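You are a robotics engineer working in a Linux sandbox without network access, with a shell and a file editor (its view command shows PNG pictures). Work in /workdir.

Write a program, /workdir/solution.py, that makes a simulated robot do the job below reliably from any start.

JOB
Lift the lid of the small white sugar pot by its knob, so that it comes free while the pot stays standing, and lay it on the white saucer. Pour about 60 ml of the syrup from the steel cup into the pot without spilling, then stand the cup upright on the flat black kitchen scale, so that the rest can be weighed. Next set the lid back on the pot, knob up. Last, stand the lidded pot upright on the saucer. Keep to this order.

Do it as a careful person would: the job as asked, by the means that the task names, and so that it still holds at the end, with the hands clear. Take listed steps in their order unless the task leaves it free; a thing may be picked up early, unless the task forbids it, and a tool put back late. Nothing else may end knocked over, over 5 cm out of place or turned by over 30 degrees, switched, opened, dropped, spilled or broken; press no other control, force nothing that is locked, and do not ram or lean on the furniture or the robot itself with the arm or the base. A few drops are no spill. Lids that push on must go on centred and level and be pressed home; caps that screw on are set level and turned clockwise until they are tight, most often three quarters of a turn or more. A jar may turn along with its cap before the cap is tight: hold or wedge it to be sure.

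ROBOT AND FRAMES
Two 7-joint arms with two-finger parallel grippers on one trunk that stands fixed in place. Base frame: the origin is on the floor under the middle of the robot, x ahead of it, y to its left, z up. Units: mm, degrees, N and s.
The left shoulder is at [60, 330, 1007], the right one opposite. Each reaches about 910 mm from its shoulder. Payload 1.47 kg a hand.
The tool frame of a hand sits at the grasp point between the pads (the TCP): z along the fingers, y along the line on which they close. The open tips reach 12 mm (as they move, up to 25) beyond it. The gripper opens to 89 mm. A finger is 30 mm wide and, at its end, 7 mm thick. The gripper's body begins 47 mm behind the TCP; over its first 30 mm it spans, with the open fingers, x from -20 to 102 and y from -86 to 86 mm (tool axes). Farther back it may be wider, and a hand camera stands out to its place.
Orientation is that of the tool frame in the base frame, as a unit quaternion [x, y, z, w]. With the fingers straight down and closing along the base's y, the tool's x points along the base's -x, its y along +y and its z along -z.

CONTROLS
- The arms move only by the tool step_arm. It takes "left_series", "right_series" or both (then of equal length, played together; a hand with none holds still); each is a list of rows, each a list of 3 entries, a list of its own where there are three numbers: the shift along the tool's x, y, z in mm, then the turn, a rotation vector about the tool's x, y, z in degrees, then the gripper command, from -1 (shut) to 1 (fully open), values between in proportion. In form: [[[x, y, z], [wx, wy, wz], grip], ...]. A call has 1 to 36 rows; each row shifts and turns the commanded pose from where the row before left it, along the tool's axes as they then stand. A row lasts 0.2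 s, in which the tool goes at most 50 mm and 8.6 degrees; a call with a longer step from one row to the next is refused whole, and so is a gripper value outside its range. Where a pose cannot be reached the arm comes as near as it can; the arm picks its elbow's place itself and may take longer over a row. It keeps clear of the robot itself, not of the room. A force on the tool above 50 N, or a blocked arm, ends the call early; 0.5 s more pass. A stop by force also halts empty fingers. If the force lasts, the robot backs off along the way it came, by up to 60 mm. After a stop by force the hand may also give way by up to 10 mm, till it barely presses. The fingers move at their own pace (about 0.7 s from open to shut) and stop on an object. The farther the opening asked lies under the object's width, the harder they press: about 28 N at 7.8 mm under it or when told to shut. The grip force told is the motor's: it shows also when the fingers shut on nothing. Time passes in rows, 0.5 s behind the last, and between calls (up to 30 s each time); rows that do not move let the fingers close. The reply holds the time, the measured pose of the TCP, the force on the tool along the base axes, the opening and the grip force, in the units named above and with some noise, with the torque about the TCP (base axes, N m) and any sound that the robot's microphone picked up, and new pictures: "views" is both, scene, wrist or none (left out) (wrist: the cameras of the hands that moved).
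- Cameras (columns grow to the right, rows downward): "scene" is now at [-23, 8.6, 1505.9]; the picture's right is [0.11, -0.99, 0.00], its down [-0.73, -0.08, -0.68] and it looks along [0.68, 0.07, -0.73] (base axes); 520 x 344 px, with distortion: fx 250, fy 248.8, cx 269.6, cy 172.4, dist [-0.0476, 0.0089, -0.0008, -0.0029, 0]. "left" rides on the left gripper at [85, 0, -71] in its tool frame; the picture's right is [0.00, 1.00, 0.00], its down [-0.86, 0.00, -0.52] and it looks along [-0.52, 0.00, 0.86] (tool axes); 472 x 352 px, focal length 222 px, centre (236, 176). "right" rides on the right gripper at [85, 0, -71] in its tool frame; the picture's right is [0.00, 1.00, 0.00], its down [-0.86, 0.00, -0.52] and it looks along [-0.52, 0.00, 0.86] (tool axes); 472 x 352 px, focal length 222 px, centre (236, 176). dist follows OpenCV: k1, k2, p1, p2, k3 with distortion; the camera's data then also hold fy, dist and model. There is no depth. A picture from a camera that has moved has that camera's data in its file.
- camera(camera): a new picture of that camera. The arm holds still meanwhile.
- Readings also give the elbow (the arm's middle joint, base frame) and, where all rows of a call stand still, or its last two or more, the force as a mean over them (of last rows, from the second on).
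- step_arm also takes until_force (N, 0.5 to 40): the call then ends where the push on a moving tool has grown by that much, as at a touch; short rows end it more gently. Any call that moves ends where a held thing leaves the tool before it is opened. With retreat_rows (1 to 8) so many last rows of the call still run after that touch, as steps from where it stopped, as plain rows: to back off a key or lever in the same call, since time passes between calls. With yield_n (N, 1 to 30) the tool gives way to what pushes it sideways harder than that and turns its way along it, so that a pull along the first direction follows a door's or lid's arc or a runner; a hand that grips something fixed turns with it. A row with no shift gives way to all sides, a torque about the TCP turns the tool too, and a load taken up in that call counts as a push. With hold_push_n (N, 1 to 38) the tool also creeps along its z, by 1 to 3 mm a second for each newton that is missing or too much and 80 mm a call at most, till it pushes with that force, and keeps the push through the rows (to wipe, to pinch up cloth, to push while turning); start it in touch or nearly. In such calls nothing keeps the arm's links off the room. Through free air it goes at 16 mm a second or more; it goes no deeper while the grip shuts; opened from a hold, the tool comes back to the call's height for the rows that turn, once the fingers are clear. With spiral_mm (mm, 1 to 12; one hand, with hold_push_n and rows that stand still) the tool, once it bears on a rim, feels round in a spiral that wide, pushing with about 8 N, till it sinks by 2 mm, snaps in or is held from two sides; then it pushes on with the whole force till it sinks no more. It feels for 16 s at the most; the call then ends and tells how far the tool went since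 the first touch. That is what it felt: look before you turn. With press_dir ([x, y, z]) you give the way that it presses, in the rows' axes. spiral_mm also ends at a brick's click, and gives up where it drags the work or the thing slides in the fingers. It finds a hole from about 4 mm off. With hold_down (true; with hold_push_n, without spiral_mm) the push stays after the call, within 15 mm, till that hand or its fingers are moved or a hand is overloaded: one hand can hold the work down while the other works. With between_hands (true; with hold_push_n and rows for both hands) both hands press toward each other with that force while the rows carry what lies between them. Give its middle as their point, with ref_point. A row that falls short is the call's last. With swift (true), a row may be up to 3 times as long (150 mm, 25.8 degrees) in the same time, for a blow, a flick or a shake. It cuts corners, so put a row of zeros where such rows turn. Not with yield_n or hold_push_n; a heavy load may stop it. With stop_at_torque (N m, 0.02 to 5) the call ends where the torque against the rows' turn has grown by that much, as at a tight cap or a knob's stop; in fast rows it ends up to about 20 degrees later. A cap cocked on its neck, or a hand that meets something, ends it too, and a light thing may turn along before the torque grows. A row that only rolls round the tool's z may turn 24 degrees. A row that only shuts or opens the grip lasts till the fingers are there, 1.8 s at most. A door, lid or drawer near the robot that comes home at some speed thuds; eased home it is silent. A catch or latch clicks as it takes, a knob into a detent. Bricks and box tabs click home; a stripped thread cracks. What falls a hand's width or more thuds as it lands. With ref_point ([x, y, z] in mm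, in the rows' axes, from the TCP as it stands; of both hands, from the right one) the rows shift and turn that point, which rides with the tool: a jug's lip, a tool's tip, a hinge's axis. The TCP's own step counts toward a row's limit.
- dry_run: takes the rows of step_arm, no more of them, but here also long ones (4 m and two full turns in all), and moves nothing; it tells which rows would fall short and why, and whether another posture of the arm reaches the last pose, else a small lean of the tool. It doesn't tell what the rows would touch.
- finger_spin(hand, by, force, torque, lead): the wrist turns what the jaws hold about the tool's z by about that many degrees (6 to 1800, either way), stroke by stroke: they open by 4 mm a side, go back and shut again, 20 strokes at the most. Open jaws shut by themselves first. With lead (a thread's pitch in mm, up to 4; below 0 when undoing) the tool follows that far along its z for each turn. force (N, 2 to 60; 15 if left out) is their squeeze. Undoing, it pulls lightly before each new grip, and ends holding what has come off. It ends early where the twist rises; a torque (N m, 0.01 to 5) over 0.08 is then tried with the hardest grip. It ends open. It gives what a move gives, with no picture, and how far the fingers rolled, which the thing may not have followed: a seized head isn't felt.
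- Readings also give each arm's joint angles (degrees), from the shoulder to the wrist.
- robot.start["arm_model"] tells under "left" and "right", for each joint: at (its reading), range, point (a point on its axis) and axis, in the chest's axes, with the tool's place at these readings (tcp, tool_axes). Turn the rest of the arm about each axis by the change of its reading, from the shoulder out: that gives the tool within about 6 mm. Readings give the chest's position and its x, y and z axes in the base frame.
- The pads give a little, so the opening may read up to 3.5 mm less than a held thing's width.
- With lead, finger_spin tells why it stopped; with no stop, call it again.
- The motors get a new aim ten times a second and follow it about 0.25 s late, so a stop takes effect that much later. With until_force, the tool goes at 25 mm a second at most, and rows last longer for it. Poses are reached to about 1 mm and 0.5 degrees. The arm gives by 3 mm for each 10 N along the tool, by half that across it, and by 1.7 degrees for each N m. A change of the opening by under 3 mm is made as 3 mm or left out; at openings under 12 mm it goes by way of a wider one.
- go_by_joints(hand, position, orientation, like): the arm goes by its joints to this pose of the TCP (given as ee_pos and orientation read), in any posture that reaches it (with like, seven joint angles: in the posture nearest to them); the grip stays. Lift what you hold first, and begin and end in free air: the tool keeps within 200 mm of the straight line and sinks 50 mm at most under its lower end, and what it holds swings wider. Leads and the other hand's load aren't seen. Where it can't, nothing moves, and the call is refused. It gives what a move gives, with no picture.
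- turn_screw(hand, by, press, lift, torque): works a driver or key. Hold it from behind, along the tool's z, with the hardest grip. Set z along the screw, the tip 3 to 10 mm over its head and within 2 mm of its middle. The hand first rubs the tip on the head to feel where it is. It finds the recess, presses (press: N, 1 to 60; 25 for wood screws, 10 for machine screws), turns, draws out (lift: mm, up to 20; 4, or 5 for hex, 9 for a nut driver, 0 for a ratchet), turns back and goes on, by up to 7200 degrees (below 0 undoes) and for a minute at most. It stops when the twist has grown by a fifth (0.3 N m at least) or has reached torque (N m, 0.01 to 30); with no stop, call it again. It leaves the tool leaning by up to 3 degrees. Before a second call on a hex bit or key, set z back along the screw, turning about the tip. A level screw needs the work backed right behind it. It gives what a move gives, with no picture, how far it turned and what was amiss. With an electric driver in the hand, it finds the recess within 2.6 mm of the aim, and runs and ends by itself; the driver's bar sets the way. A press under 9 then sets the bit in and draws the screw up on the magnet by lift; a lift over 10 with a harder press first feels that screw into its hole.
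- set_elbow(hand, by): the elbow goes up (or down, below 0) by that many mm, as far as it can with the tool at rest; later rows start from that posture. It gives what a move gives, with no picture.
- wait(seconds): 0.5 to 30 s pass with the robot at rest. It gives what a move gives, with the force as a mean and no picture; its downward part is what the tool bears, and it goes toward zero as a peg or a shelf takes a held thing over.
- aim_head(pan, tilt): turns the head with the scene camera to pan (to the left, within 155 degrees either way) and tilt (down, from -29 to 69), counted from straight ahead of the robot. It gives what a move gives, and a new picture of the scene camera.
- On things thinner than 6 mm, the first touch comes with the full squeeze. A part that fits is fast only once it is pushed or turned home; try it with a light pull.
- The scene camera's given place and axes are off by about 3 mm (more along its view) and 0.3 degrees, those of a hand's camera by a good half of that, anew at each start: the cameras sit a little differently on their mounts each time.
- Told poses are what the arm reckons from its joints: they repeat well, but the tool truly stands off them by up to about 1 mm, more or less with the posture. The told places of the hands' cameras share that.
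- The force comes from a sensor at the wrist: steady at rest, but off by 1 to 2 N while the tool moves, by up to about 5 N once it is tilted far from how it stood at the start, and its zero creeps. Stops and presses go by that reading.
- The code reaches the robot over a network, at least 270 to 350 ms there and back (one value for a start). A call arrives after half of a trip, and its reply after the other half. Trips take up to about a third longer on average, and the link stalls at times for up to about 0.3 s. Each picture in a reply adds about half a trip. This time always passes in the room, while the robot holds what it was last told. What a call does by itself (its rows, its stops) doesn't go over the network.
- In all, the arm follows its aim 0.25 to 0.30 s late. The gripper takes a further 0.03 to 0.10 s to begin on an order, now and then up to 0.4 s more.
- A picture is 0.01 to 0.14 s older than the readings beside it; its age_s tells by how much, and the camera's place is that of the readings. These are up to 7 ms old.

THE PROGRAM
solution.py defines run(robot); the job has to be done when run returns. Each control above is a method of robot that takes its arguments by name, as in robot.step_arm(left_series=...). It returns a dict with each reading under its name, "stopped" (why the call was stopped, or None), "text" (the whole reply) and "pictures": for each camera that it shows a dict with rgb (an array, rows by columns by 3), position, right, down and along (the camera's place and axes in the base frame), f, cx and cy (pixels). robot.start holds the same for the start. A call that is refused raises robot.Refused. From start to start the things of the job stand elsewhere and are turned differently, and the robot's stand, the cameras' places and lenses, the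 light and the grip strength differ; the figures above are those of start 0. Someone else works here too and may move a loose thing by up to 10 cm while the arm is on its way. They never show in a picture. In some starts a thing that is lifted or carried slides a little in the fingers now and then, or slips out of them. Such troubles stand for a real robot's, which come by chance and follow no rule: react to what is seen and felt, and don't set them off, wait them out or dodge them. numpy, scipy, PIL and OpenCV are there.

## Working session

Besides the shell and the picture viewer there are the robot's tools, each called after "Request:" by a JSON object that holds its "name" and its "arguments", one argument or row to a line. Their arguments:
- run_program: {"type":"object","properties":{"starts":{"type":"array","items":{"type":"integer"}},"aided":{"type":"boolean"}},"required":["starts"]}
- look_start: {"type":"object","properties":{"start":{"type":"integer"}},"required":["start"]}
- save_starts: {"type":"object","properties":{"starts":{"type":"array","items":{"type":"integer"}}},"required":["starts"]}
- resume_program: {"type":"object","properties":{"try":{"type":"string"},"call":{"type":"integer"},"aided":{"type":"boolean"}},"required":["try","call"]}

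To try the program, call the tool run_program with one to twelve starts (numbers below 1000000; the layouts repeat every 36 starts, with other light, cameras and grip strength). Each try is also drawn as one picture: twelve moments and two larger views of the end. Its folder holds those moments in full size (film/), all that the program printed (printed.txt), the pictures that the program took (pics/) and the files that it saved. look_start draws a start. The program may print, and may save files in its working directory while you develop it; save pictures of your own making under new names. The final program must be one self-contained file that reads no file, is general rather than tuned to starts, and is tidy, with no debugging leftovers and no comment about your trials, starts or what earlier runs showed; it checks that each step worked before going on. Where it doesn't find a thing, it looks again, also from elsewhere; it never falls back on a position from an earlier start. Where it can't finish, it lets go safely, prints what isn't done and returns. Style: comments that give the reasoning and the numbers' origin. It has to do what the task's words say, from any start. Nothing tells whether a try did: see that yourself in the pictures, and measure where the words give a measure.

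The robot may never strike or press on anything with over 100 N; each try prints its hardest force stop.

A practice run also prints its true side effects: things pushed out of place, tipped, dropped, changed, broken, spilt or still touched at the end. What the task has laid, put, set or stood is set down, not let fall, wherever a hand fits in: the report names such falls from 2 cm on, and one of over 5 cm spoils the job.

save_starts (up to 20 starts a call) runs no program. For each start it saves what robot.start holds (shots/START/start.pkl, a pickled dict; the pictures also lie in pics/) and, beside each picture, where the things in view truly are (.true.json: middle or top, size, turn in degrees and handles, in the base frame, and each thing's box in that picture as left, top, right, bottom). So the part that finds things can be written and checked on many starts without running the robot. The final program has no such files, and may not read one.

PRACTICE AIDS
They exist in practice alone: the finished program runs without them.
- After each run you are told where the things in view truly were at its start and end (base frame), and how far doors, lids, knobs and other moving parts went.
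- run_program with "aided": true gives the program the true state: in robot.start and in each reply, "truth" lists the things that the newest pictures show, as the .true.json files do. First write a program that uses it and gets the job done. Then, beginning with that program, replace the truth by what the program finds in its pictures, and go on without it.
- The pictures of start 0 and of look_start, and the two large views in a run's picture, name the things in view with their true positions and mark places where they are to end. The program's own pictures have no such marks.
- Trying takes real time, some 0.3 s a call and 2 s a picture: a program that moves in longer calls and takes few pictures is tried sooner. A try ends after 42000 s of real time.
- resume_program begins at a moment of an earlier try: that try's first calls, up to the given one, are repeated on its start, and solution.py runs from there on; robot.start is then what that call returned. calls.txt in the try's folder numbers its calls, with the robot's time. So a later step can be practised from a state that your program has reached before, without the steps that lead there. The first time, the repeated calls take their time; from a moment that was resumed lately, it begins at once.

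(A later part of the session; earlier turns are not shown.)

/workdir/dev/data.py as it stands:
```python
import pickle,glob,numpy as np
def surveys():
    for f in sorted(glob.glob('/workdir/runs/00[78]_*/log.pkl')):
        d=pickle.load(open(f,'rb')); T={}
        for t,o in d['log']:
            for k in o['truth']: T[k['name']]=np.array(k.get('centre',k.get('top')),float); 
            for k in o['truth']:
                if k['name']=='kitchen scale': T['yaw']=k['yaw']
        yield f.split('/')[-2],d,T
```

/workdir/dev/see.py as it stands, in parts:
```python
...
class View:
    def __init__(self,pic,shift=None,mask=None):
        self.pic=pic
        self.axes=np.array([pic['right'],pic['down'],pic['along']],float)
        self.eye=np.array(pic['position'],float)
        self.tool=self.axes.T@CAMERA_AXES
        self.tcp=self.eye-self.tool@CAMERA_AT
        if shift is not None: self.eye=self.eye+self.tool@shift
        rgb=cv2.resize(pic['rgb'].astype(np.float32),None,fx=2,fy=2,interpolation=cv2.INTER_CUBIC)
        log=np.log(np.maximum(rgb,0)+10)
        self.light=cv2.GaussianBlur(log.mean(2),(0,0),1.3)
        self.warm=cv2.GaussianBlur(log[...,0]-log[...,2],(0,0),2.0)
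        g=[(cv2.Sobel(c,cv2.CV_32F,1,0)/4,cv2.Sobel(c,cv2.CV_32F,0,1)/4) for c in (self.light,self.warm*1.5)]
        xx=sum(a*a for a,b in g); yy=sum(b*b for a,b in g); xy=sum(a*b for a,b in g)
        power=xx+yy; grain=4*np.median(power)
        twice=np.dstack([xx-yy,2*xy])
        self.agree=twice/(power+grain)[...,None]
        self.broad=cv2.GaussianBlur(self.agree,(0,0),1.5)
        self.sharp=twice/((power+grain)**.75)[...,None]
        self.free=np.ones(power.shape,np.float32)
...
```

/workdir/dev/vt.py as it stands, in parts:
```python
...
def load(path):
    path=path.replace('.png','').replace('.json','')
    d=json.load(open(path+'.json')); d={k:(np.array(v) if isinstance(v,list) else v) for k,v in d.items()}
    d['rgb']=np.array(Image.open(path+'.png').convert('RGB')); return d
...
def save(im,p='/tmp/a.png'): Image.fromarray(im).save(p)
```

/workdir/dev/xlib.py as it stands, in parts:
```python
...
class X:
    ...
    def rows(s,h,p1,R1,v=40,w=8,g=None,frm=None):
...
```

View /tmp/a.png

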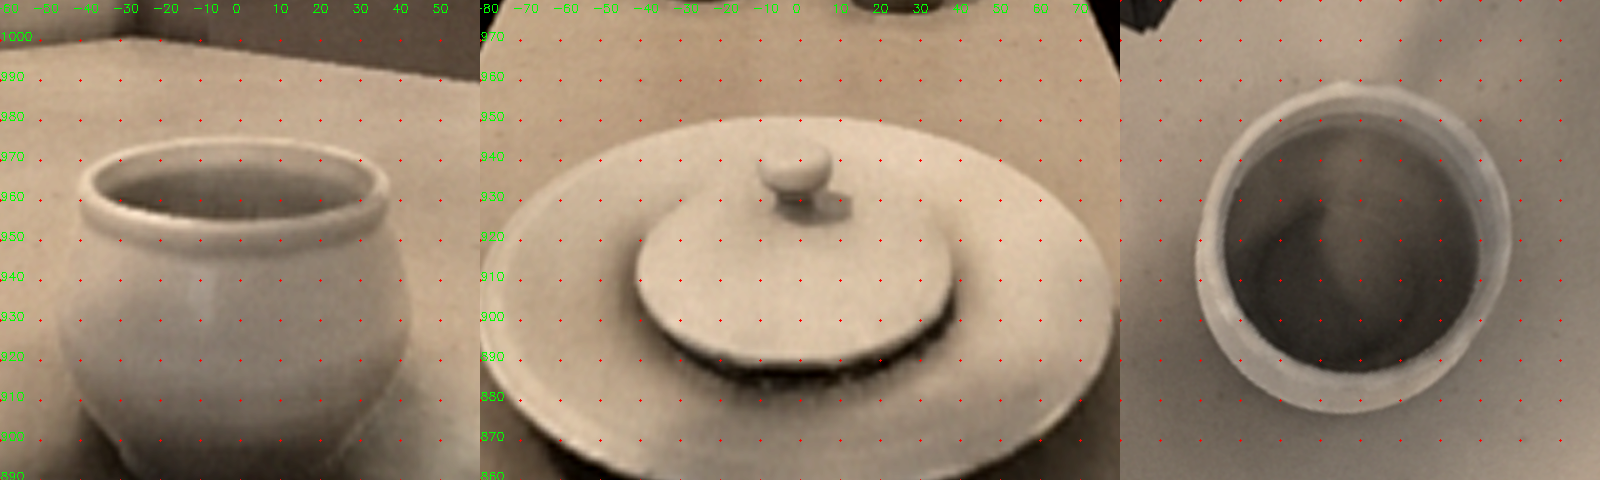

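```bash
cd /workdir/dev; cat > p1_head.py <<'E'
"""Pour 60 ml of syrup into the sugar pot: lid off, pour, cup on the scale, lid on, pot on the saucer.

Things are found by matching their known outlines to the edges in the pictures: first roughly
with the head camera and both hand cameras, then again from close by before every grasp and
every setting down, since they may be moved meanwhile. The syrup is metered by geometry: the
hand's camera reads the level in the held cup, and the cup is tilted to the angle at which it
can keep only the wanted rest.

Units are mm, degrees, N and ml, in the base frame unless said otherwise. The sizes of the
things were measured in calibrated pictures; those of the hand and arm are from the data sheet.
"""
import itertools

import cv2
import numpy as np
from scipy.spatial.transform import Rotation

UP = np.array([0.0, 0.0, 1.0])
FLAT = np.array([1.0, 1.0, 0.0])

# The things. Heights count from a thing's foot.
COUNTER_Z = 900.0
POT_HEIGHT, POT_RIM_R, POT_MOUTH_R = 65.0, 38.0, 33.8
POT_BELLY_R, POT_BELLY_Z = 44.5, 30.0
LID_R, LID_EDGE_Z = 39.2, 9.0        # the lid's foot is its flange, which sinks into the pot
KNOB_R, KNOB_Z, KNOB_WIDTH = 9.2, 32.0, 19.5
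LID_HEIGHT = 36.0
LID_ON_POT, LID_ON_SAUCER = 58.0, 6.0    # height of the lid's foot over that of its support
SAUCER_R, SAUCER_HEIGHT, WELL_R, WELL_Z = 75.0, 19.5, 31.5, 5.0
CUP_HEIGHT, CUP_R = 85.0, 36.8
SCALE_LENGTH, SCALE_WIDTH, SCALE_HEIGHT, SCALE_CORNER = 220.0, 170.0, 18.0, 20.0
DISPLAY_AT, PAN_AT = 88.0, -18.0     # along the scale from its middle

# The hand, in the tool frame.
OPEN = 88.8
CAMERA_AT = np.array([85.0, 0.0, -71.0])
CAMERA_AXES = np.array([[0, 1, 0], [-0.855, 0, -0.5185], [-0.5185, 0, 0.855]])


def unit(v):
    return v / np.linalg.norm(v, axis=-1, keepdims=True)


def toward(azimuth):
    a = np.radians(azimuth)
    return np.stack([np.cos(a), np.sin(a), 0 * a], -1)


def azimuth_of(v):
    return float(np.degrees(np.arctan2(v[1], v[0])))


def apart(a, b):
    """Horizontal distance."""
    return float(np.hypot(a[0] - b[0], a[1] - b[1]))


def turn(vector):
    return Rotation.from_rotvec(vector, degrees=True).as_matrix()


def tip_reach(width):
    """How far the fingertips lie beyond the TCP: they swing on 55 mm links, from 12 to 25 mm."""
    return np.sqrt(55.0 ** 2 - (width / 2 - 8.9) ** 2) - 30.0


def grid(*axes):
    return np.stack(np.meshgrid(*axes, indexing="ij"), -1).reshape(-1, len(axes))


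def span(half, step):
    n = int(half / step)
    return np.arange(-n, n + 1) * float(step)


def climb(score, start, steps, rounds=5):
    """Pattern search for the nearest maximum; score takes a batch of parameter rows."""
    best, steps = np.array(start, float), np.array(steps, float)
    moves = np.array(list(itertools.product(*[(0, -1, 1) if s else (0,) for s in steps])))
    for _ in range(rounds):
        for _ in range(6):
            scores = score(best + moves * steps)
            k = scores.argmax()
            best = best + moves[k] * steps
            if k == 0:
                break
        steps = steps / 2
    return best, float(scores[k])

E
cat > p2_see.py <<'E'

# ---------------------------------------------------------------- pictures

class View:
    """A picture with its camera, prepared for matching outlines.

    White china on a pale counter has faint edges, so what counts is mostly an edge's direction
    and hardly its strength. All maps have twice the picture's size, for smooth sampling.
    """

    def __init__(self, picture, width=None, mount_error=np.zeros(3)):
        self.picture = picture
        self.axes = np.array([picture["right"], picture["down"], picture["along"]], float)
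        self.eye = np.array(picture["position"], float)
        rgb = cv2.resize(picture["rgb"].astype(np.float32), None, fx=2, fy=2,
                         interpolation=cv2.INTER_CUBIC)
        log = np.log(np.maximum(rgb, 0) + 10)    # logarithms make light and colour cast drop out
        self.light = cv2.GaussianBlur(log.mean(2), (0, 0), 1.3)
        self.warmth = cv2.GaussianBlur(log[..., 0] - log[..., 2], (0, 0), 2.0)
        slopes = [(cv2.Sobel(c, cv2.CV_32F, 1, 0) / 4, cv2.Sobel(c, cv2.CV_32F, 0, 1) / 4)
                  for c in (self.light, 1.5 * self.warmth)]
        xx, yy, xy = (sum(s[i] * s[j] for s in slopes) for i, j in ((0, 0), (1, 1), (0, 1)))
        power = (xx + yy + 4 * np.median(xx + yy))[..., None]    # the median is the grain
        direction = np.dstack([xx - yy, 2 * xy])                 # twice the edge normal's angle
        self.plain = direction / power                           # to judge a match, -1 to 1
        self.broad = cv2.GaussianBlur(self.plain, (0, 0), 1.5)   # to search in coarse steps
        self.sharp = direction / power ** 0.75                   # to centre on the edge
        self.free = np.ones_like(self.light)
        if width is not None:
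            self.tool = self.axes.T @ CAMERA_AXES
            self.tcp = self.eye - self.tool @ CAMERA_AT
            self.eye = self.eye + self.tool @ mount_error
            self.hide_fingers(width)

    def hide(self, points):
        hull = cv2.convexHull(np.round(2 * self.project(points)).astype(np.int32))
        cv2.fillConvexPoly(self.free, hull, 0.0)
        cv2.polylines(self.free, [hull], True, 0.0, 7)

    def hide_fingers(self, width):
        tip, inner = tip_reach(width), width / 2
        for side in (-1, 1):
            for x, y, z in ((15, (inner, inner + 7), (tip - 40, tip)),         # pad
                            (16, (inner, inner + 22), (tip - 55, tip - 26)),   # knuckle
                            (12, (inner + 10, 86), (-47, tip - 47))):          # links
                self.hide(grid((-x, x), side * np.array(y), z) @ self.tool.T + self.tcp)
        self.free[2 * 330:] = 0    # the gripper's body fills the lowest rows

    def project(self, points):
        c = (points - self.eye) @ self.axes.T
        depth = np.maximum(c[..., 2], 1.0)
        x, y, p = c[..., 0] / depth, c[..., 1] / depth, self.picture
        if "dist" in p:
            k1, k2, p1, p2, k3 = p["dist"]
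            x, y = np.clip(x, -1.6, 1.6), np.clip(y, -1.6, 1.6)
            r2 = x * x + y * y
            k = 1 + r2 * (k1 + r2 * (k2 + r2 * k3))
            x, y = (x * k + 2 * p1 * x * y + p2 * (r2 + 2 * x * x),
                    y * k + p1 * (r2 + 2 * y * y) + 2 * p2 * x * y)
        return np.stack([p["f"] * x + p["cx"], p.get("fy", p["f"]) * y + p["cy"]], -1)

    @staticmethod
    def at(image, pixels):
        where = (2 * np.clip(pixels, -10, 2000) - 0.5).astype(np.float32)
        return cv2.remap(image, where, None, cv2.INTER_LINEAR)

    def edges(self, field, points, tangents):
        """How well edges run along the curves (rows of points), and which points are in sight."""
        pixels = self.project(points)
        t = unit(self.project(points + tangents) - pixels + 1e-9)
        f = self.at(field, pixels)
        along = f[..., 0] * (t[..., 1] ** 2 - t[..., 0] ** 2) - 2 * f[..., 1] * t[..., 0] * t[..., 1]
        return along, self.at(self.free, pixels)

    def mean(self, image, points):
        pixels = self.project(points)
        free = self.at(self.free, pixels) + 1e-6
        return (self.at(image, pixels) * free).sum(1) / free.sum(1)


def ring(centres, radius, count=40, axes=UP):
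    """Points and tangents of one circle for each centre."""
    axes = np.broadcast_to(axes, centres.shape)
    u = unit(np.cross(axes, [0.3, 0.9, 0.01]))[:, None]
    v = np.cross(axes[:, None], u)
    a = (np.arange(count) * 2 * np.pi / count)[:, None]
    out = u * np.cos(a) + v * np.sin(a)
    return centres[:, None] + np.reshape(radius, (-1, 1, 1)) * out, v * np.cos(a) - u * np.sin(a)


def smooth_step(x, zero, one):
    return np.clip((x - zero) / (one - zero), 0, 1)


class Round:
    """A round thing: rings of (radius, height, points), the first being its top edge.

    A pose is (x, y, z of the foot, 0). inside gives the range of the top's brightness against
    the surroundings (a logarithm), and belly whether the pot's body shows under the top.
    """

    def __init__(self, name, rings, inside, belly=False):
        self.name, self.rings, self.inside, self.belly = name, rings, inside, belly
        self.radius, self.height = rings[0][:2]
        self.yaws, self.turn_step = (0.0,), 0.0

    def outline(self, view, poses):
        feet = poses[:, :3]
        parts = [ring(feet + z * UP, r, n) for r, z, n in self.rings]
        weights = [np.ones(p.shape[:2]) for p, _ in parts]
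        if self.belly:    # nearly a ball, cut off by the top edge above and by the foot below
            middle = feet + POT_BELLY_Z * UP
            points, tangents = ring(middle, POT_BELLY_R, 24, unit(view.eye - middle))
            top = (feet + self.height * UP)[:, None]
            ray = view.eye - points
            through = points + ray * ((top - points)[..., 2:] / ray[..., 2:])
            shows = np.linalg.norm(through - top, axis=-1) > self.radius + 2
            parts.append((points, tangents))
            weights.append(shows & (points[..., 2] > feet[:, 2:] + 8))
        points, tangents = (np.concatenate(p, 1) for p in zip(*parts))
        return points, tangents, np.concatenate(weights, 1)

    def tone(self, view, poses):
        top = poses[:, :3] + self.height * UP
        within = view.mean(view.light, ring(top, 0.6 * self.radius, 12)[0])
        around = view.mean(view.light, ring(top, self.radius + 14, 12)[0])
        low, high = self.inside
        return (smooth_step(within - around, low - 0.2, low)
                * smooth_step(within - around, high + 0.2, high))

    def rough(self, view, poses):
        along, free = view.edges(view.broad, *ring(poses[:, :3] + self.height * UP, self.radius, 28))
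        return (along * free).sum(1) / np.maximum(free.sum(1), 17), free.mean(1)


class Slab:
    """The scale: a black rounded rectangle. A pose is (x, y, z of the foot, yaw)."""

    name, height, yaws, turn_step = "scale", SCALE_HEIGHT, np.arange(0, 180, 12.0), 1.0

    def __init__(self):
        half = np.array([SCALE_LENGTH, SCALE_WIDTH]) / 2
        sides = [(k, s, t) for k in (0, 1) for s in (-1, 1) for t in np.linspace(-1, 1, 9)]
        self.normals = np.array([np.eye(2)[k] * s for k, s, _ in sides])
        self.points = self.normals * half + np.array(
            [np.eye(2)[1 - k] * t * (half[1 - k] - SCALE_CORNER) for k, _, t in sides])

    @staticmethod
    def turned(poses, flat):
        return (flat[:, :1] * toward(poses[:, 3])[:, None]
                + flat[:, 1:] * toward(poses[:, 3] + 90)[:, None])

    def placed(self, poses, flat):
        return (poses[:, :3] + self.height * UP)[:, None] + self.turned(poses, flat)

    def outline(self, view, poses):
        points = self.placed(poses, self.points)
        return points, self.turned(poses, self.normals[:, ::-1]), np.ones(points.shape[:2])

    def rough(self, view, poses):
        """The share of the outline that is dark 13 mm inside and bright 13 mm outside."""
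        inner, outer = (view.project(self.placed(poses, (self.points + d * self.normals)[::2]))
                        for d in (-13, 13))
        free = view.at(view.free, inner) * view.at(view.free, outer)
        step = np.clip(view.at(view.light, outer) - view.at(view.light, inner), -0.6, 0.6) / 0.6
        return (step * free).sum(1) / np.maximum(free.sum(1), 11), free.mean(1)

    def tone(self, view, poses):
        return smooth_step(self.rough(view, poses)[0], 0.3, 0.6)

    def pan(self, view, pose):
        """The middle of the weighing pan: it lies away from the end with the bright display."""
        patch = grid(DISPLAY_AT + span(8, 4), span(24, 6))
        ends = [view.mean(view.light, self.placed(pose[None], s * patch))[0] for s in (1, -1)]
        side = np.clip((ends[0] - ends[1]) / 0.3, -1, 1)
        return self.placed(pose[None], np.array([[side * PAN_AT, 0]]))[0, 0]


WHITE, DARK, ANY = (-0.25, 0.7), (-9, -0.55), (-9, 0.3)
LID = Round("lid", [(LID_R, LID_EDGE_Z, 48), (KNOB_R, KNOB_Z + 1, 12)], WHITE)
LIDDED_POT = Round("sugar pot", [(r, z + LID_ON_POT, n) for r, z, n in LID.rings], WHITE, True)
OPEN_POT = Round("open pot", [(POT_MOUTH_R, 63, 40), (POT_RIM_R, 62.5, 24)], ANY, True)
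SAUCER = Round("saucer", [(SAUCER_R, SAUCER_HEIGHT, 64)], WHITE)
CUP = Round("cup", [(35.4, 85.5, 48)], DARK)    # the edge that shows is the rim's inner one
SCALE = Slab()


def agreement(view, shape, poses, field):
    """The mean match along the outline; an outline that is over 40 % hidden scores less."""
    points, tangents, weights = shape.outline(view, poses)
    along, free = view.edges(field, points, tangents)
    seen = weights * free
    return ((along * seen).sum(1) / np.maximum(seen.sum(1), 0.6 * weights.sum(1)),
            seen.sum(1) / weights.sum(1))


def settle(view, shape, pose, slack):
    """The best pose within about slack mm of pose, its score, and the share that is in sight."""
    pixel = np.linalg.norm(pose[:3] + shape.height * UP - view.eye) / view.picture["f"]
    near = span(slack, max(pixel, slack / 6))
    poses = pose + grid(near, near, [0], span(8 * shape.turn_step, 2))
    pose = poses[agreement(view, shape, poses, view.broad)[0].argmax()]
    pose, _ = climb(lambda p: agreement(view, shape, p, view.sharp)[0], pose,
                    [pixel / 2, pixel / 2, 0, shape.turn_step / 2], 4)
    score, seen = agreement(view, shape, pose[None], view.plain)
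    return pose, float(score[0] * shape.tone(view, pose[None])[0]), float(seen[0])


def search(views, shape, middle, radius, count=6):
    """Places of a thing standing at middle's height within radius of it: (score, pose), best first."""
    pixel = min(np.linalg.norm(middle + shape.height * UP - v.eye) / v.picture["f"] for v in views)
    step = 14.0 if shape is SCALE else 1.7 * pixel
    offsets = span(radius, step)
    flat = grid(offsets, offsets)
    best, best_yaw = np.full(len(flat), -1.0), np.zeros(len(flat))
    for yaw in shape.yaws:
        poses = np.column_stack([flat + middle[:2], np.tile([middle[2], yaw], (len(flat), 1))])
        total, weight = 0.0, 0.0
        for view in views:
            score, seen = np.hstack([shape.rough(view, part)
                                     for part in np.array_split(poses, len(poses) // 8000 + 1)])
            # The cameras disagree by some mm, so each may shift its vote by one step.
            score = cv2.dilate(score.reshape(len(offsets), -1), np.ones((3, 3))).ravel()
            total, weight = total + score * seen, weight + seen
        score = total / (weight + 0.3)
        best_yaw[score > best] = yaw
        best = np.maximum(best, score)
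    found = []
    for _ in range(count):
        k = best.argmax()
        pose = np.array([*(flat[k] + middle[:2]), middle[2], best_yaw[k]])
        best[np.hypot(*(flat - flat[k]).T) < 5 * step] = -1
        poses, scores, seen = map(np.array, zip(*[settle(v, shape, pose, 2 * step) for v in views]))
        # A thing that only one of several cameras can see is less sure.
        score = scores @ seen / (seen.sum() + (0.3 if len(views) > 1 else 1e-6))
        found.append((float(score), poses[(scores * seen).argmax()]))
    return sorted(found, key=lambda f: -f[0])


def mount_error(views):
    """How far a hand's camera sits off its told place (tool frame), from its open fingers."""
    ends = np.array([[[10.6, 44.4, 9.8], [-9.4, 44.4, 9.8]],      # a pad's front edge
                     [[-13.9, 44.4, 5.8], [-13.9, 44.4, -12.2]],  # its lower edge
                     [[15.6, 51.0, 7.8], [15.6, 51.0, -2.2]],     # the finger's back
                     [[15.6, 46.5, 9.8], [15.6, 50.5, 9.8]]])     # its tip
    ends = np.concatenate([ends, ends * [1, -1, 1]]) + FINGER_FIX
    points = np.linspace(ends[:, 0], ends[:, 1], 10, axis=1).reshape(-1, 3)
    tangents = np.repeat(unit(ends[:, 1] - ends[:, 0]), 10, 0)

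    def score(errors):
        return sum(v.edges(v.sharp, (points - errors[:, None]) @ v.tool.T + v.tcp,
                           tangents @ v.tool.T)[0].mean(1) for v in views)

    errors = grid(span(6, 0.7), span(6, 0.7), span(10, 1.5)) @ CAMERA_AXES
    return climb(score, errors[score(errors).argmax()], [0.5] * 3, 4)[0]

E
python3 - <<'E'
import numpy as np,re
A=np.array([[0, 1, 0], [-0.855, 0, -0.5185], [-0.5185, 0, 0.855]])
b=np.array([.35,-.6,2.2])@A; print(b)
s=open('/workdir/dev/p2_see.py').read()
old=s[s.index('    ends = np.array([[[10.6'):s.index('    points = np.linspace(ends')]
F=np.array([[[10,44.4,12],[-10,44.4,12]],[[-14.5,44.4,8],[-14.5,44.4,-10]],[[15,51,10],[15,51,0]],[[15,46.5,12],[15,50.5,12]]],float)-b*[1,0,1]
F=np.round(F,1).tolist()
new=f'''    ends = np.array([{F[0]},     # a pad's front edge
                     {F[1]},    # its lower edge
                     {F[2]},     # the finger's back
                     {F[3]}])    # its tip
    ends = np.concatenate([ends, ends * [1, -1, 1]])
'''
open('/workdir/dev/p2_see.py','w').write(s.replace(old,new)); print(new)
E
cat > t4.py <<'E'
from data import *; import time
exec(open('p1_head.py').read()+open('p2_see.py').read())
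np.set_printoptions(precision=1,suppress=True,linewidth=200)
SH=[(LIDDED_POT,'sugar bowl'),(SAUCER,'saucer'),(CUP,'steel grounds cup'),(SCALE,'kitchen scale')]
for n,d,T in surveys():
    t0=time.time()
    A=[(c,p) for t,o in d['log'] if t=='A' for c,p in o['pictures'].items()]
    V=[View(p,None if c=='scene' else OPEN) for c,p in A]
    me={c:mount_error([v]) for (c,p),v in zip(A,V) if c!='scene'}
    s=n[-2:]+' '; s2='   '
    for sh,name in SH:
        f=search(V,sh,np.array([550,150,900.]),620)
        o=[a for a,p in f if apart(p,f[0][1])>40]
        s+=f"| {sh.name} e{apart(f[0][1],T[name]):.0f} {f[0][0]:.2f}/{max(o+[0]):.2f} "
        for t,o in d['log']:
            if t==name or (sh is SCALE and 'pan' in t):
                (c,p),=o['pictures'].items(); v=View(p,OPEN,me[c])
                f=search([v],sh,np.array([*T[name][:2]+[20,30],900]),150)
                o=[a for a,p in f if apart(p,f[0][1])>15]
                e=apart(f[0][1],T[name]) if sh is not SCALE else apart(SCALE.pan(v,f[0][1]),T['kitchen scale pan'])
                s2+=f"| {sh.name} e{e:.1f} {f[0][0]:.2f}/{max(o+[0]):.2f} "
    print(s,s2,'%.0fs'%(time.time()-t0))
E
python3 t4.py
```

```text
[-0.6277  0.35    2.1921]
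    ends = np.array([[[10.6, 44.4, 9.8], [-9.4, 44.4, 9.8]],     # a pad's front edge
                     [[-13.9, 44.4, 5.8], [-13.9, 44.4, -12.2]],    # its lower edge
                     [[15.6, 51.0, 7.8], [15.6, 51.0, -2.2]],     # the finger's back
                     [[15.6, 46.5, 9.8], [15.6, 50.5, 9.8]]])    # its tip
    ends = np.concatenate([ends, ends * [1, -1, 1]])

34 | sugar pot e3 0.49/0.31 | saucer e4 0.69/0.04 | cup e5 0.84/0.43 | scale e9 0.84/0.18     | sugar pot e2.0 0.89/0.34 | saucer e1.5 0.96/0.00 | cup e1.9 0.93/0.00 | scale e1.3 0.76/0.33  9s
37 | sugar pot e1 0.69/0.34 | saucer e1 0.80/0.17 | cup e2 0.87/0.35 | scale e2 0.87/0.29     | sugar pot e2.7 0.90/0.00 | saucer e2.9 0.98/0.00 | cup e0.4 0.91/0.00 | scale e2.6 0.67/0.46  8s
38 | sugar pot e3 0.60/0.30 | saucer e3 0.81/0.00 | cup e2 0.80/0.22 | scale e6 0.86/0.30     | sugar pot e0.9 0.88/0.50 | saucer e0.5 0.91/0.00 | cup e1.2 0.82/0.00 | scale e2.1 0.66/0.45  8s
40 | sugar pot e3 0.58/0.28 | saucer e1 0.81/0.07 | cup e3 0.86/0.00 | scale e2 0.87/0.22     | sugar pot e2.2 0.87/0.30 | saucer e1.5 0.89/0.00 | cup e0.4 0.92/0.00 | scale e1.7 0.64/0.41  8s
43 | sugar pot e2 0.51/0.15 | saucer e3 0.76/0.00 | cup e3 0.86/0.45 | scale e11 0.65/0.21     | sugar pot e1.1 0.81/0.07 | saucer e1.8 0.91/0.00 | cup e0.7 0.94/0.00 | scale e1.7 0.68/0.16  8s
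44 | sugar pot e3 0.56/0.18 | saucer e3 0.81/0.00 | cup e7 0.85/0.35 | scale e3 0.87/0.33     | sugar pot e2.2 0.92/0.33 | saucer e5.0 0.71/0.00 | cup e0.7 0.90/0.00 | scale e1.4 0.68/0.11  8s
45 | sugar pot e2 0.66/0.00 | saucer e1 0.85/0.21 | cup e2 0.87/0.53 | scale e3 0.72/0.32     | sugar pot e1.0 0.71/0.26 | saucer e0.5 0.97/0.00 | cup e0.3 0.98/0.00 | scale e0.2 0.93/0.19  9s
48 | sugar pot e1 0.66/0.40 | saucer e1 0.85/0.22 | cup e1 0.86/0.47 | scale e4 0.68/0.10     | sugar pot e1.0 0.93/0.27 | saucer e0.6 0.96/0.00 | cup e1.4 0.97/0.00 | scale e0.2 0.69/0.26  9s
55 | sugar pot e2 0.66/0.41 | saucer e2 0.82/0.27 | cup e3 0.83/0.00 | scale e4 0.85/0.22     | sugar pot e1.8 0.86/0.33 | saucer e1.1 0.90/0.00 | cup e0.3 0.97/0.34 | scale e3.2 0.59/0.47  8s
57 | sugar pot e2 0.66/0.35 | saucer e2 0.79/0.00 | cup e4 0.84/0.31 | scale e4 0.87/0.08     | sugar pot e1.4 0.84/0.37 | saucer e1.7 0.95/0.00 | cup e2.1 0.90/0.00 | scale e2.0 0.94/0.49  8s
60 | sugar pot e1 0.67/0.30 | saucer e2 0.80/0.12 | cup e4 0.86/0.37 | scale e6 0.81/0.29     | sugar pot e1.5 0.91/0.00 | saucer e1.8 0.94/0.23 | cup e1.8 0.91/0.00 | scale e4.4 0.54/0.17  8s
62 | sugar pot e2 0.66/0.42 | saucer e2 0.83/0.05 | cup e1 0.82/0.50 | scale e14 0.87/0.26     | sugar pot e0.6 0.87/0.39 | saucer e0.5 0.94/0.00 | cup e1.0 0.82/0.00 | scale e1.2 0.94/0.32  9s
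65 | sugar pot e1 0.60/0.31 | saucer e8 0.76/0.20 | cup e5 0.86/0.40 | scale e1 0.86/0.25     | sugar pot e0.9 0.87/0.30 | saucer e0.6 0.88/0.00 | cup e0.4 0.88/0.00 | scale e0.6 0.94/0.42  9s
68 | sugar pot e6 0.60/0.07 | saucer e2 0.83/0.15 | cup e6 0.86/0.51 | scale e1 0.70/0.32     | sugar pot e0.7 0.86/0.31 | saucer e0.6 0.95/0.00 | cup e0.8 0.94/0.52 | scale e1.8 0.71/0.22  9s
```

```bash
cd /workdir/dev; cat > t5.py <<'E'
from data import *; import time
from vt import save
exec(open('p1_head.py').read()+open('p2_see.py').read())
np.set_printoptions(precision=1,suppress=True,linewidth=200)
def draw(v,sh,pose,col=(0,255,0),im=None):
    if im is None:
        im=cv2.resize(v.picture['rgb'],None,fx=2,fy=2,interpolation=cv2.INTER_CUBIC); im[(v.free<.5)&(np.indices(v.free.shape).sum(0)%6==0)]=(0,0,255)
    P,T,W=sh.outline(v,pose[None])
    for (x,y),w in zip(v.project(P[0])*2,W[0]):
        if w: cv2.circle(im,(int(x),int(y)),1,col,-1)
    return im
if __name__=='__main__':
  SH=[(LIDDED_POT,'sugar bowl'),(SAUCER,'saucer'),(CUP,'steel grounds cup')]
  ims=[];E=[]
  for n,d,T in surveys():
    me={c:mount_error([View(o['pictures'][c],OPEN) for t,o in d['log'] if c in o['pictures']]) for c in('left','right')}
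    m1={c:mount_error([View(o['pictures'][c],OPEN) for t,o in d['log'] if c in o['pictures']][:1]) for c in('left','right')}
    s=''
    for sh,name in SH:
        for t,o in d['log']:
            if t==name:
                (c,p),=o['pictures'].items(); v=View(p,OPEN,me[c])
                f=search([v],sh,np.array([*T[name][:2]+[20,30],900]),150,2); e=v.axes[:2,:2]@(f[0][1][:2]-T[name][:2]); s+=f' {e}'; E.append(e)
                if n[-2:] in('44','37') and sh is SAUCER: ims.append(draw(v,sh,f[0][1])[100:600,150:800])
    print(n,s,m1['left']-me['left'],m1['right']-me['right'])
  save(np.hstack(ims)); print(np.mean(E,0),np.std(E,0))
E
python3 t5.py
```

```text
007_start34  [ 0.2 -1.9] [ 0.7 -1.2] [-0.1 -1.8] [ 0.1  0.1 -0.1] [0. 0. 0.]
007_start37  [ 2.6 -0.2] [2.9 0.4] [0.3 0.2] [ 0.1  0.  -0. ] [-0.2 -0.1  0. ]
008_start38  [ 0.3 -0.7] [-0.5 -0.1] [-1.5 -0.7] [0.1 0.  0.1] [-0.2 -0.1  0. ]
008_start40  [ 2.1 -0.9] [ 1.5 -0.5] [-0.2  0.2] [ 0.  -0.1  0. ] [-0.1  0.  -0.1]
008_start43  [-0.5  1. ] [-1.3  1.4] [-0.6 -0.3] [ 0.1  0.  -0.1] [-0.2 -0.1  0.1]
008_start44  [ 1.6 -1.3] [ 3.8 -3.2] [-0.5  0.5] [ 0.1  0.1 -0.1] [ 0.   0.  -0.1]
008_start45  [ 0.2 -1.1] [ 0.2 -0.5] [ 0.3 -0.2] [-0.1  0.1  0.1] [ 0.1 -0.1 -0.2]
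008_start48  [-0.3 -1. ] [ 0.1 -0.6] [-1.3 -0.8] [ 0.1 -0.1 -0.1] [-0.2  0.  -0.2]
008_start55  [ 1.3 -1.3] [1.1 0.4] [-0.3  0.2] [ 0.1  0.  -0.1] [ 0.2 -0.1 -0.2]
008_start57  [-1.4 -0.3] [-1.5  0.7] [-2.1 -0.3] [0. 0. 0.] [0. 0. 0.]
008_start60  [1.4 0.7] [0.8 1.7] [1.7 0.6] [0. 0. 0.] [-0.3 -0.1 -0.1]
008_start62  [ 0.5 -0.1] [-0.1  0.5] [1.1 0.4] [0.  0.1 0. ] [ 0.2 -0.1 -0.1]
008_start65  [ 0.8 -0.4] [0.2 0.4] [-0.2 -0.4] [-0.2  0.  -0.1] [-0.2 -0.1  0.2]
008_start68  [-0.  -0.6] [-0.3 -0.6] [-0.6 -0.4] [-0.1  0.   0.1] [-0.4 -0.2  0.4]
[ 0.3 -0.3] [1.2 0.9]
```

View /tmp/a.png

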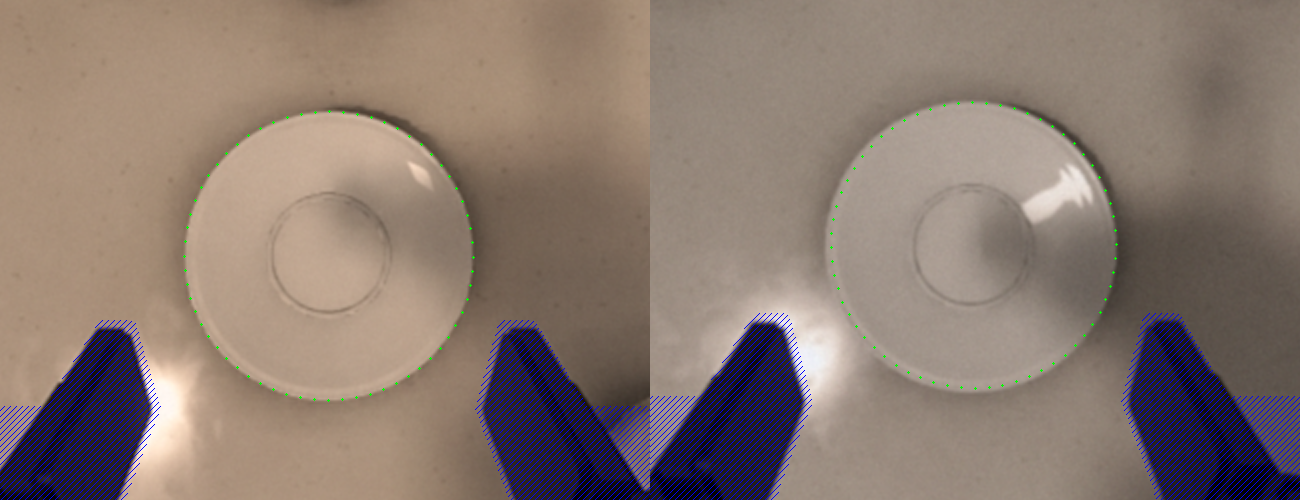

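```bash
cd /workdir/dev; python3 - <<'E'
s=open('p2_see.py').read()
s=s.replace('''    A pose is (x, y, z of the foot, 0). inside gives the range of the top's brightness against
    the surroundings (a logarithm), and belly whether the pot's body shows under the top.
    """
''','''    A pose is (x, y, z of the foot, swell): the lenses make things look up to 3 % larger or
    smaller. inside gives the range of the top's brightness against the surroundings (a
    logarithm), and belly whether the pot's body shows under the top.
    """

    fourths, fourth_near = (0.0,), span(2, 2)
''').replace("        self.yaws, self.turn_step = (0.0,), 0.0\n","")
s=s.replace("        parts = [ring(feet + z * UP, r, n) for r, z, n in self.rings]","        size = 1 + np.clip(poses[:, 3], -3, 3) / 100\n        parts = [ring(feet + z * UP, r * size, n) for r, z, n in self.rings]")
s=s.replace("ring(middle, POT_BELLY_R, 24","ring(middle, POT_BELLY_R * size, 24")
s=s.replace('name, height, yaws, turn_step = "scale", SCALE_HEIGHT, np.arange(0, 180, 12.0), 1.0','name, height = "scale", SCALE_HEIGHT\n    fourths, fourth_near = np.arange(0, 180, 12.0), span(8, 2)')
s=s.replace("span(8 * shape.turn_step, 2))","shape.fourth_near)").replace("shape.turn_step / 2]","0.5]").replace("for yaw in shape.yaws","for fourth in shape.fourths").replace("[middle[2], yaw]","[middle[2], fourth]").replace("best_yaw[score > best] = yaw","best_yaw[score > best] = fourth").replace("best_yaw","best_fourth")
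open('p2_see.py','w').write(s)
E
cat > t6.py <<'E'
from vt import load,save
exec(open('p1_head.py').read()+open('p2_see.py').read())
np.set_printoptions(precision=2,suppress=True,linewidth=200)
r='../runs/005_start0/pics/'
me=mount_error([View(load(r+n),OPEN) for n in('048_right','050_right')]); print(me)
ims=[]
for n in('054_right','073_right','107_right','111_right'):
    v=View(load(r+n),None); v.tool=v.axes.T@CAMERA_AXES; v.tcp=v.eye-v.tool@CAMERA_AT; v.eye=v.eye+v.tool@me
    c0=v.tcp+23*UP
    def sc(q,R=36.3):
        ax=unit(UP+np.radians(q[:,3:5])@np.eye(3)[:2])
        al,fr=v.edges(v.sharp,*ring(c0+q[:,:3],R,90,ax)); return al.mean(1)
    g=grid(span(5,.7),span(5,.7),span(4,1),[0],[0]); q,s=climb(sc,g[sc(g).argmax()],[.4,.4,.4,1,1],4); print(n,q,s,c0+q[:3])
    c=c0+q[:3]; ax=unit(UP+np.radians(q[3:5])@np.eye(3)[:2])
    d=np.arange(-6,80,.25); 
    P=ring(c-d[:,None]*ax,35.8-d*0.06,720,ax)[0]
    rgb=cv2.resize(v.picture['rgb'],None,fx=2,fy=2,interpolation=cv2.INTER_CUBIC)
    im=v.at(rgb,v.project(P)); im=(255*(im/255.)**.45*1.3).clip(0,255).astype(np.uint8)
    for k in range(0,80,10): cv2.putText(im,str(k),(0,(k+6)*4),0,.4,(0,255,0)); im[(k+6)*4,::10]=(0,255,0)
    ims.append(im)
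save(np.vstack([np.hstack(ims[:2]),np.hstack(ims[2:])]))
E
python3 t6.py
```

```text
[2.43 0.5  1.05]
054_right [-0.85 -0.5   0.1  -2.38  1.5 ] 0.580580996445787 [ 530.14 -119.51  984.36]
073_right [ 0.2   1.4  -1.25 -1.25  0.  ] 0.6599058517329913 [ 622.39   51.25 1059.1 ]
107_right [ 0.3   1.7  -1.3  -1.    0.62] 0.6380768420149122 [ 622.24   51.01 1058.68]
111_right [ 2.05 -0.3  -1.4   2.   -0.75] 0.6717749752152993 [ 514.52 -270.32 1001.06]
```

View /tmp/a.png

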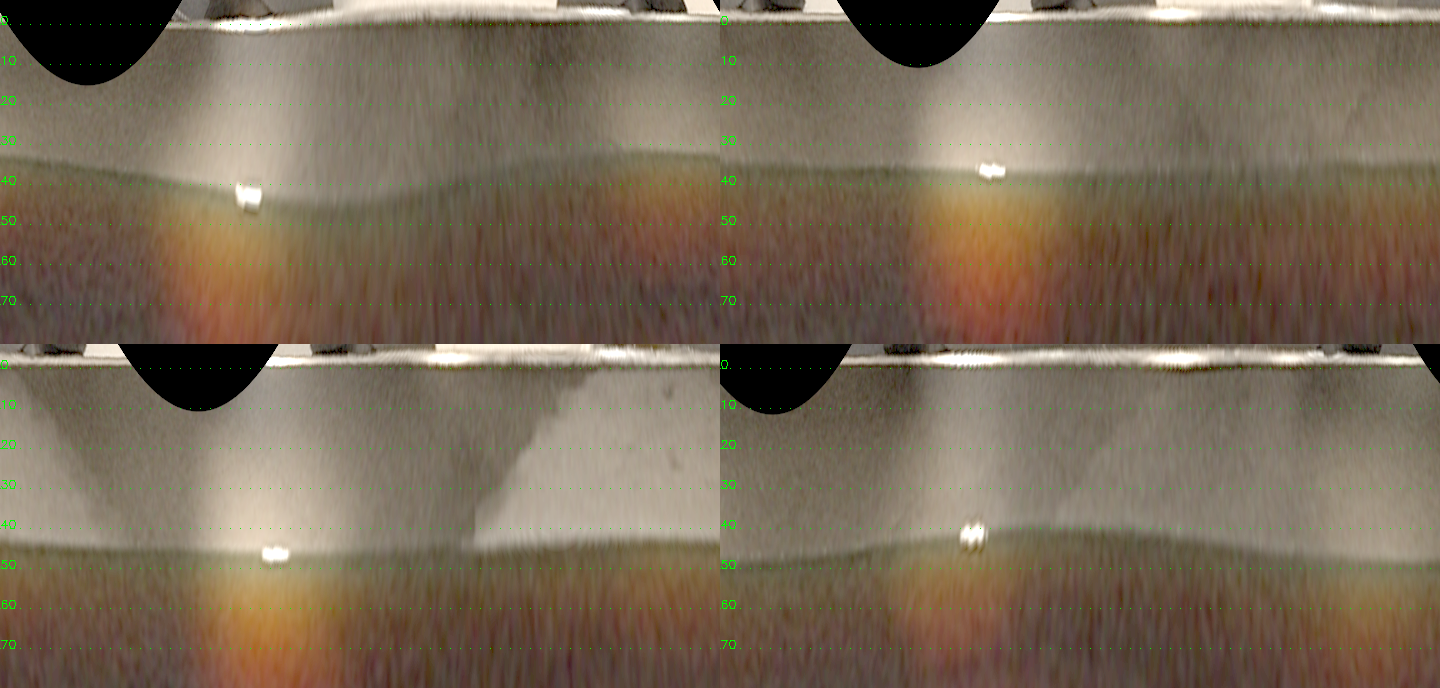

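```bash
cd /workdir/dev; df -h . | tail -1; python3 - <<'E'
import re,numpy as np
for r in('005','006'):
    E=np.array([[float(x) for x in m.split()] for m in re.findall(r'move err \[([^\]]*)\]',open(f'../runs/{r}_start0/printed.txt').read())]); E=E[np.abs(E).max(1)<2.5]
    print(E.std(0),np.corrcoef(E[1:].ravel(),E[:-1].ravel())[0,1])
E
cat > p3_cup.py <<'E'

# ---------------------------------------------------------------- the syrup

CUP_INNER_R, CUP_TAPER, CUP_DEPTH = 35.6, 0.063, 83.5    # radius at the rim, its loss per mm
SLICES = np.arange(0.125, CUP_DEPTH, 0.25)               # depths under the rim
SLICE_R = CUP_INNER_R - CUP_TAPER * SLICES
HELD_BACK = 1.3    # syrup stops running while its level is still this far over the lip


def volume_at(depth):
    """What the upright cup holds when the level is depth under the rim."""
    wet = np.clip((SLICES - depth) / 0.25 + 0.5, 0, 1)
    return float(np.pi * SLICE_R ** 2 @ wet * 0.25 / 1000)


def tilt_keeping(volume):
    """The tilt at which the cup runs out down to this volume: a sum of circle segments."""
    tilts = np.radians(np.arange(5.0, 90.0, 0.5))[:, None]
    chord = CUP_INNER_R - (SLICES * np.cos(tilts) + HELD_BACK) / np.sin(tilts)
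    c = np.clip(chord / SLICE_R, -1, 1)
    kept = (SLICE_R ** 2 * (np.arccos(c) - c * np.sqrt(1 - c * c))).sum(1) * 0.25 / 1000
    return float(np.degrees(np.interp(-volume, -kept, tilts[:, 0])))


def darker_inside(view, points, middles, gap):
    """How clearly the picture darkens from gap mm outside the curves to gap mm inside."""
    out = gap * unit(points - middles[:, None])
    outer, inner = view.project(points + out), view.project(points - out)
    in_sight = ((outer > 2) & (outer < np.array(view.picture["rgb"].shape[1::-1]) - 2)).all(-1)
    step = np.tanh((view.at(view.light, outer) - view.at(view.light, inner)) / 0.25)
    return (step * in_sight).sum(1) / np.maximum(in_sight.sum(1), 0.6 * points.shape[1])


def rim_score(view, rims, axes):
    return darker_inside(view, ring(rims, CUP_INNER_R, 64, axes)[0], rims, 0.45)


def find_rim(view, rim, axis, slack):
    """The held cup's rim near where it should be, and its score."""
    rims = rim + grid(span(slack, 0.8), span(slack, 0.8), span(slack, 1.6)) @ view.axes
    scores = np.hstack([rim_score(view, part, axis) for part in np.array_split(rims, 8)])
    return climb(lambda r: rim_score(view, r, axis), rims[scores.argmax()], [0.4] * 3, 3)


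def read_cup(view, rim):
    """Rim's middle, axis, syrup depth under the rim and the two scores of a nearly upright cup.

    A circle seen almost face on hardly shows its tilt, but the syrup's edge lies deeper on the
    same axis, so the two circles together do. Parameters: rim, the axis' slopes, depth.
    """
    def axes_of(p):
        return unit(np.column_stack([p[:, 3:5], np.ones(len(p))]))

    def level_score(p):
        rims, axes = p[:, :3], axes_of(p)
        out = ring(0 * rims, 1.0, 64, axes)[0]
        rise = axes[:, 2:]
        depth = (CUP_INNER_R * out[..., 2] + p[:, 5:] * rise) / (rise + CUP_TAPER * out[..., 2])
        points = (rims[:, None] - depth[..., None] * axes[:, None]
                  + (CUP_INNER_R - CUP_TAPER * depth)[..., None] * out)
        return darker_inside(view, points, rims - p[:, 5:] * axes, 0.7)

    def both(p):
        return rim_score(view, p[:, :3], axes_of(p)) + level_score(p)

    # A cup between two pads can only swing about the line that joins them.
    side = unit(view.tool[:2, 1])
    ahead = np.array([-side[1], side[0]])
    starts = []
    for swing in (0.0, -0.2, 0.2):
        found, _ = find_rim(view, rim, unit(np.append(swing * ahead, 1)), 10)
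        g = grid(swing + span(0.12, 0.02), span(0.06, 0.02), np.arange(8, 80, 1.0))
        p = np.column_stack([np.tile(found, (len(g), 1)), g[:, :1] * ahead + g[:, 1:2] * side, g[:, 2]])
        starts.append(climb(both, p[level_score(p).argmax()], [0.3, 0.3, 0.4, 0.008, 0.008, 0.5], 3))
    best = max(starts, key=lambda s: s[1])[0][None]
    axis = axes_of(best)
    return (best[0, :3], axis[0], float(best[0, 5]),
            float(rim_score(view, best[:, :3], axis)[0]), float(level_score(best)[0]))

E
cat > t7.py <<'E'
from vt import load,save
from data import *
import time
exec(open('p1_head.py').read()+open('p2_see.py').read()+open('p3_cup.py').read())
np.set_printoptions(precision=3,suppress=True,linewidth=200)
r='../runs/005_start0/pics/'
me=mount_error([View(load(r+n),OPEN) for n in('048_right','050_right')]); print(me)
for n in('051_right','054_right','056_right','069_right','073_right','107_right','111_right'):
    v=View(load(r+n),73,me); t0=time.time()
    rim,ax,d,a,b=read_cup(v,v.tcp+23*UP); print(n,rim-v.tcp,np.degrees(ax[:2]),'d%.2f V%.1f th%.1f'%(d,volume_at(d),tilt_keeping(volume_at(d))),'%.2f %.2f %.1fs'%(a,b,time.time()-t0))
for n,d,T in surveys():
    for t,o in d['log']:
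        if t=='steel grounds cup':
            (c,p),=o['pictures'].items(); v=View(p,OPEN); v=View(p,OPEN,mount_error([v]))
            rim,ax,d,a,b=read_cup(v,np.array([*T[t][:2],985]));print(n,'d%.1f V%.1f th%.1f %.1f'%(d,volume_at(d),tilt_keeping(volume_at(d)),tilt_keeping(volume_at(d)-60)),'%.2f %.2f'%(a,b),np.degrees(ax[:2]))
E
python3 t7.py
```

```text
/dev/vda        252G  1.6G   80G   2% /
[0.55443239 0.46983538 0.51876128] -0.3411487515396016
[0.41422331 0.48084582 0.46331253] -0.23199723282549187
[2.429 0.5   1.047]
051_right [ 0.303 -1.012 24.279] [ 0.998 -0.198] d36.75 V148.7 th48.3 1.00 0.84 1.2s
054_right [ 0.289 -0.268 23.675] [ 0.868 -0.092] d36.62 V149.2 th48.3 1.00 0.83 1.2s
056_right [ 0.15   0.025 23.9  ] [0.573 0.573] d36.88 V148.3 th48.4 1.00 0.82 1.3s
069_right [ 1.575  0.175 23.6  ] [-0.187  0.758] d36.38 V150.0 th48.1 1.00 0.84 1.2s
073_right [ 0.498  1.303 23.489] [-0.458 -0.573] d36.62 V149.2 th48.3 1.00 0.87 1.2s
107_right [ 0.592  1.877 23.408] [-0.349  0.159] d45.00 V120.5 th54.1 1.00 0.95 1.1s
111_right [ 2.052 -0.008 23.218] [0.873 0.176] d44.75 V121.3 th54.0 1.00 0.94 1.1s
007_start34 d4.1 V269.4 th8.7 31.5 0.88 0.93 [-10.88  -2.52]
007_start37 d41.0 V134.1 th51.5 63.5 0.69 0.79 [0.344 0.115]
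008_start38 d39.9 V137.9 th50.7 62.6 0.62 0.76 [0.    0.229]
008_start40 d40.0 V137.5 th50.8 62.7 0.82 0.88 [-0.115  0.229]
008_start43 d3.1 V273.4 th7.0 30.1 0.78 0.88 [-9.057 -7.465]
008_start44 d41.4 V132.8 th51.7 63.7 0.77 0.83 [0.229 0.   ]
008_start45 d2.9 V274.4 th6.6 29.8 0.92 0.99 [ 5.505 -0.349]
008_start48 d2.8 V274.9 th6.4 29.6 0.86 0.96 [5.449 1.614]
008_start55 d39.2 V140.1 th50.2 62.2 0.93 0.54 [-3.768 -1.264]
008_start57 d4.0 V269.9 th8.5 31.3 0.81 0.91 [ 8.873 -2.973]
008_start60 d3.0 V273.9 th6.8 30.0 0.74 0.87 [-9.085 -4.156]
008_start62 d39.4 V139.6 th50.3 62.3 0.71 0.86 [-0.344  0.115]
008_start65 d39.9 V137.9 th50.7 62.6 0.73 0.84 [-0.115 -0.115]
008_start68 d3.5 V271.9 th7.7 30.6 0.79 0.91 [10.309  5.588]
```

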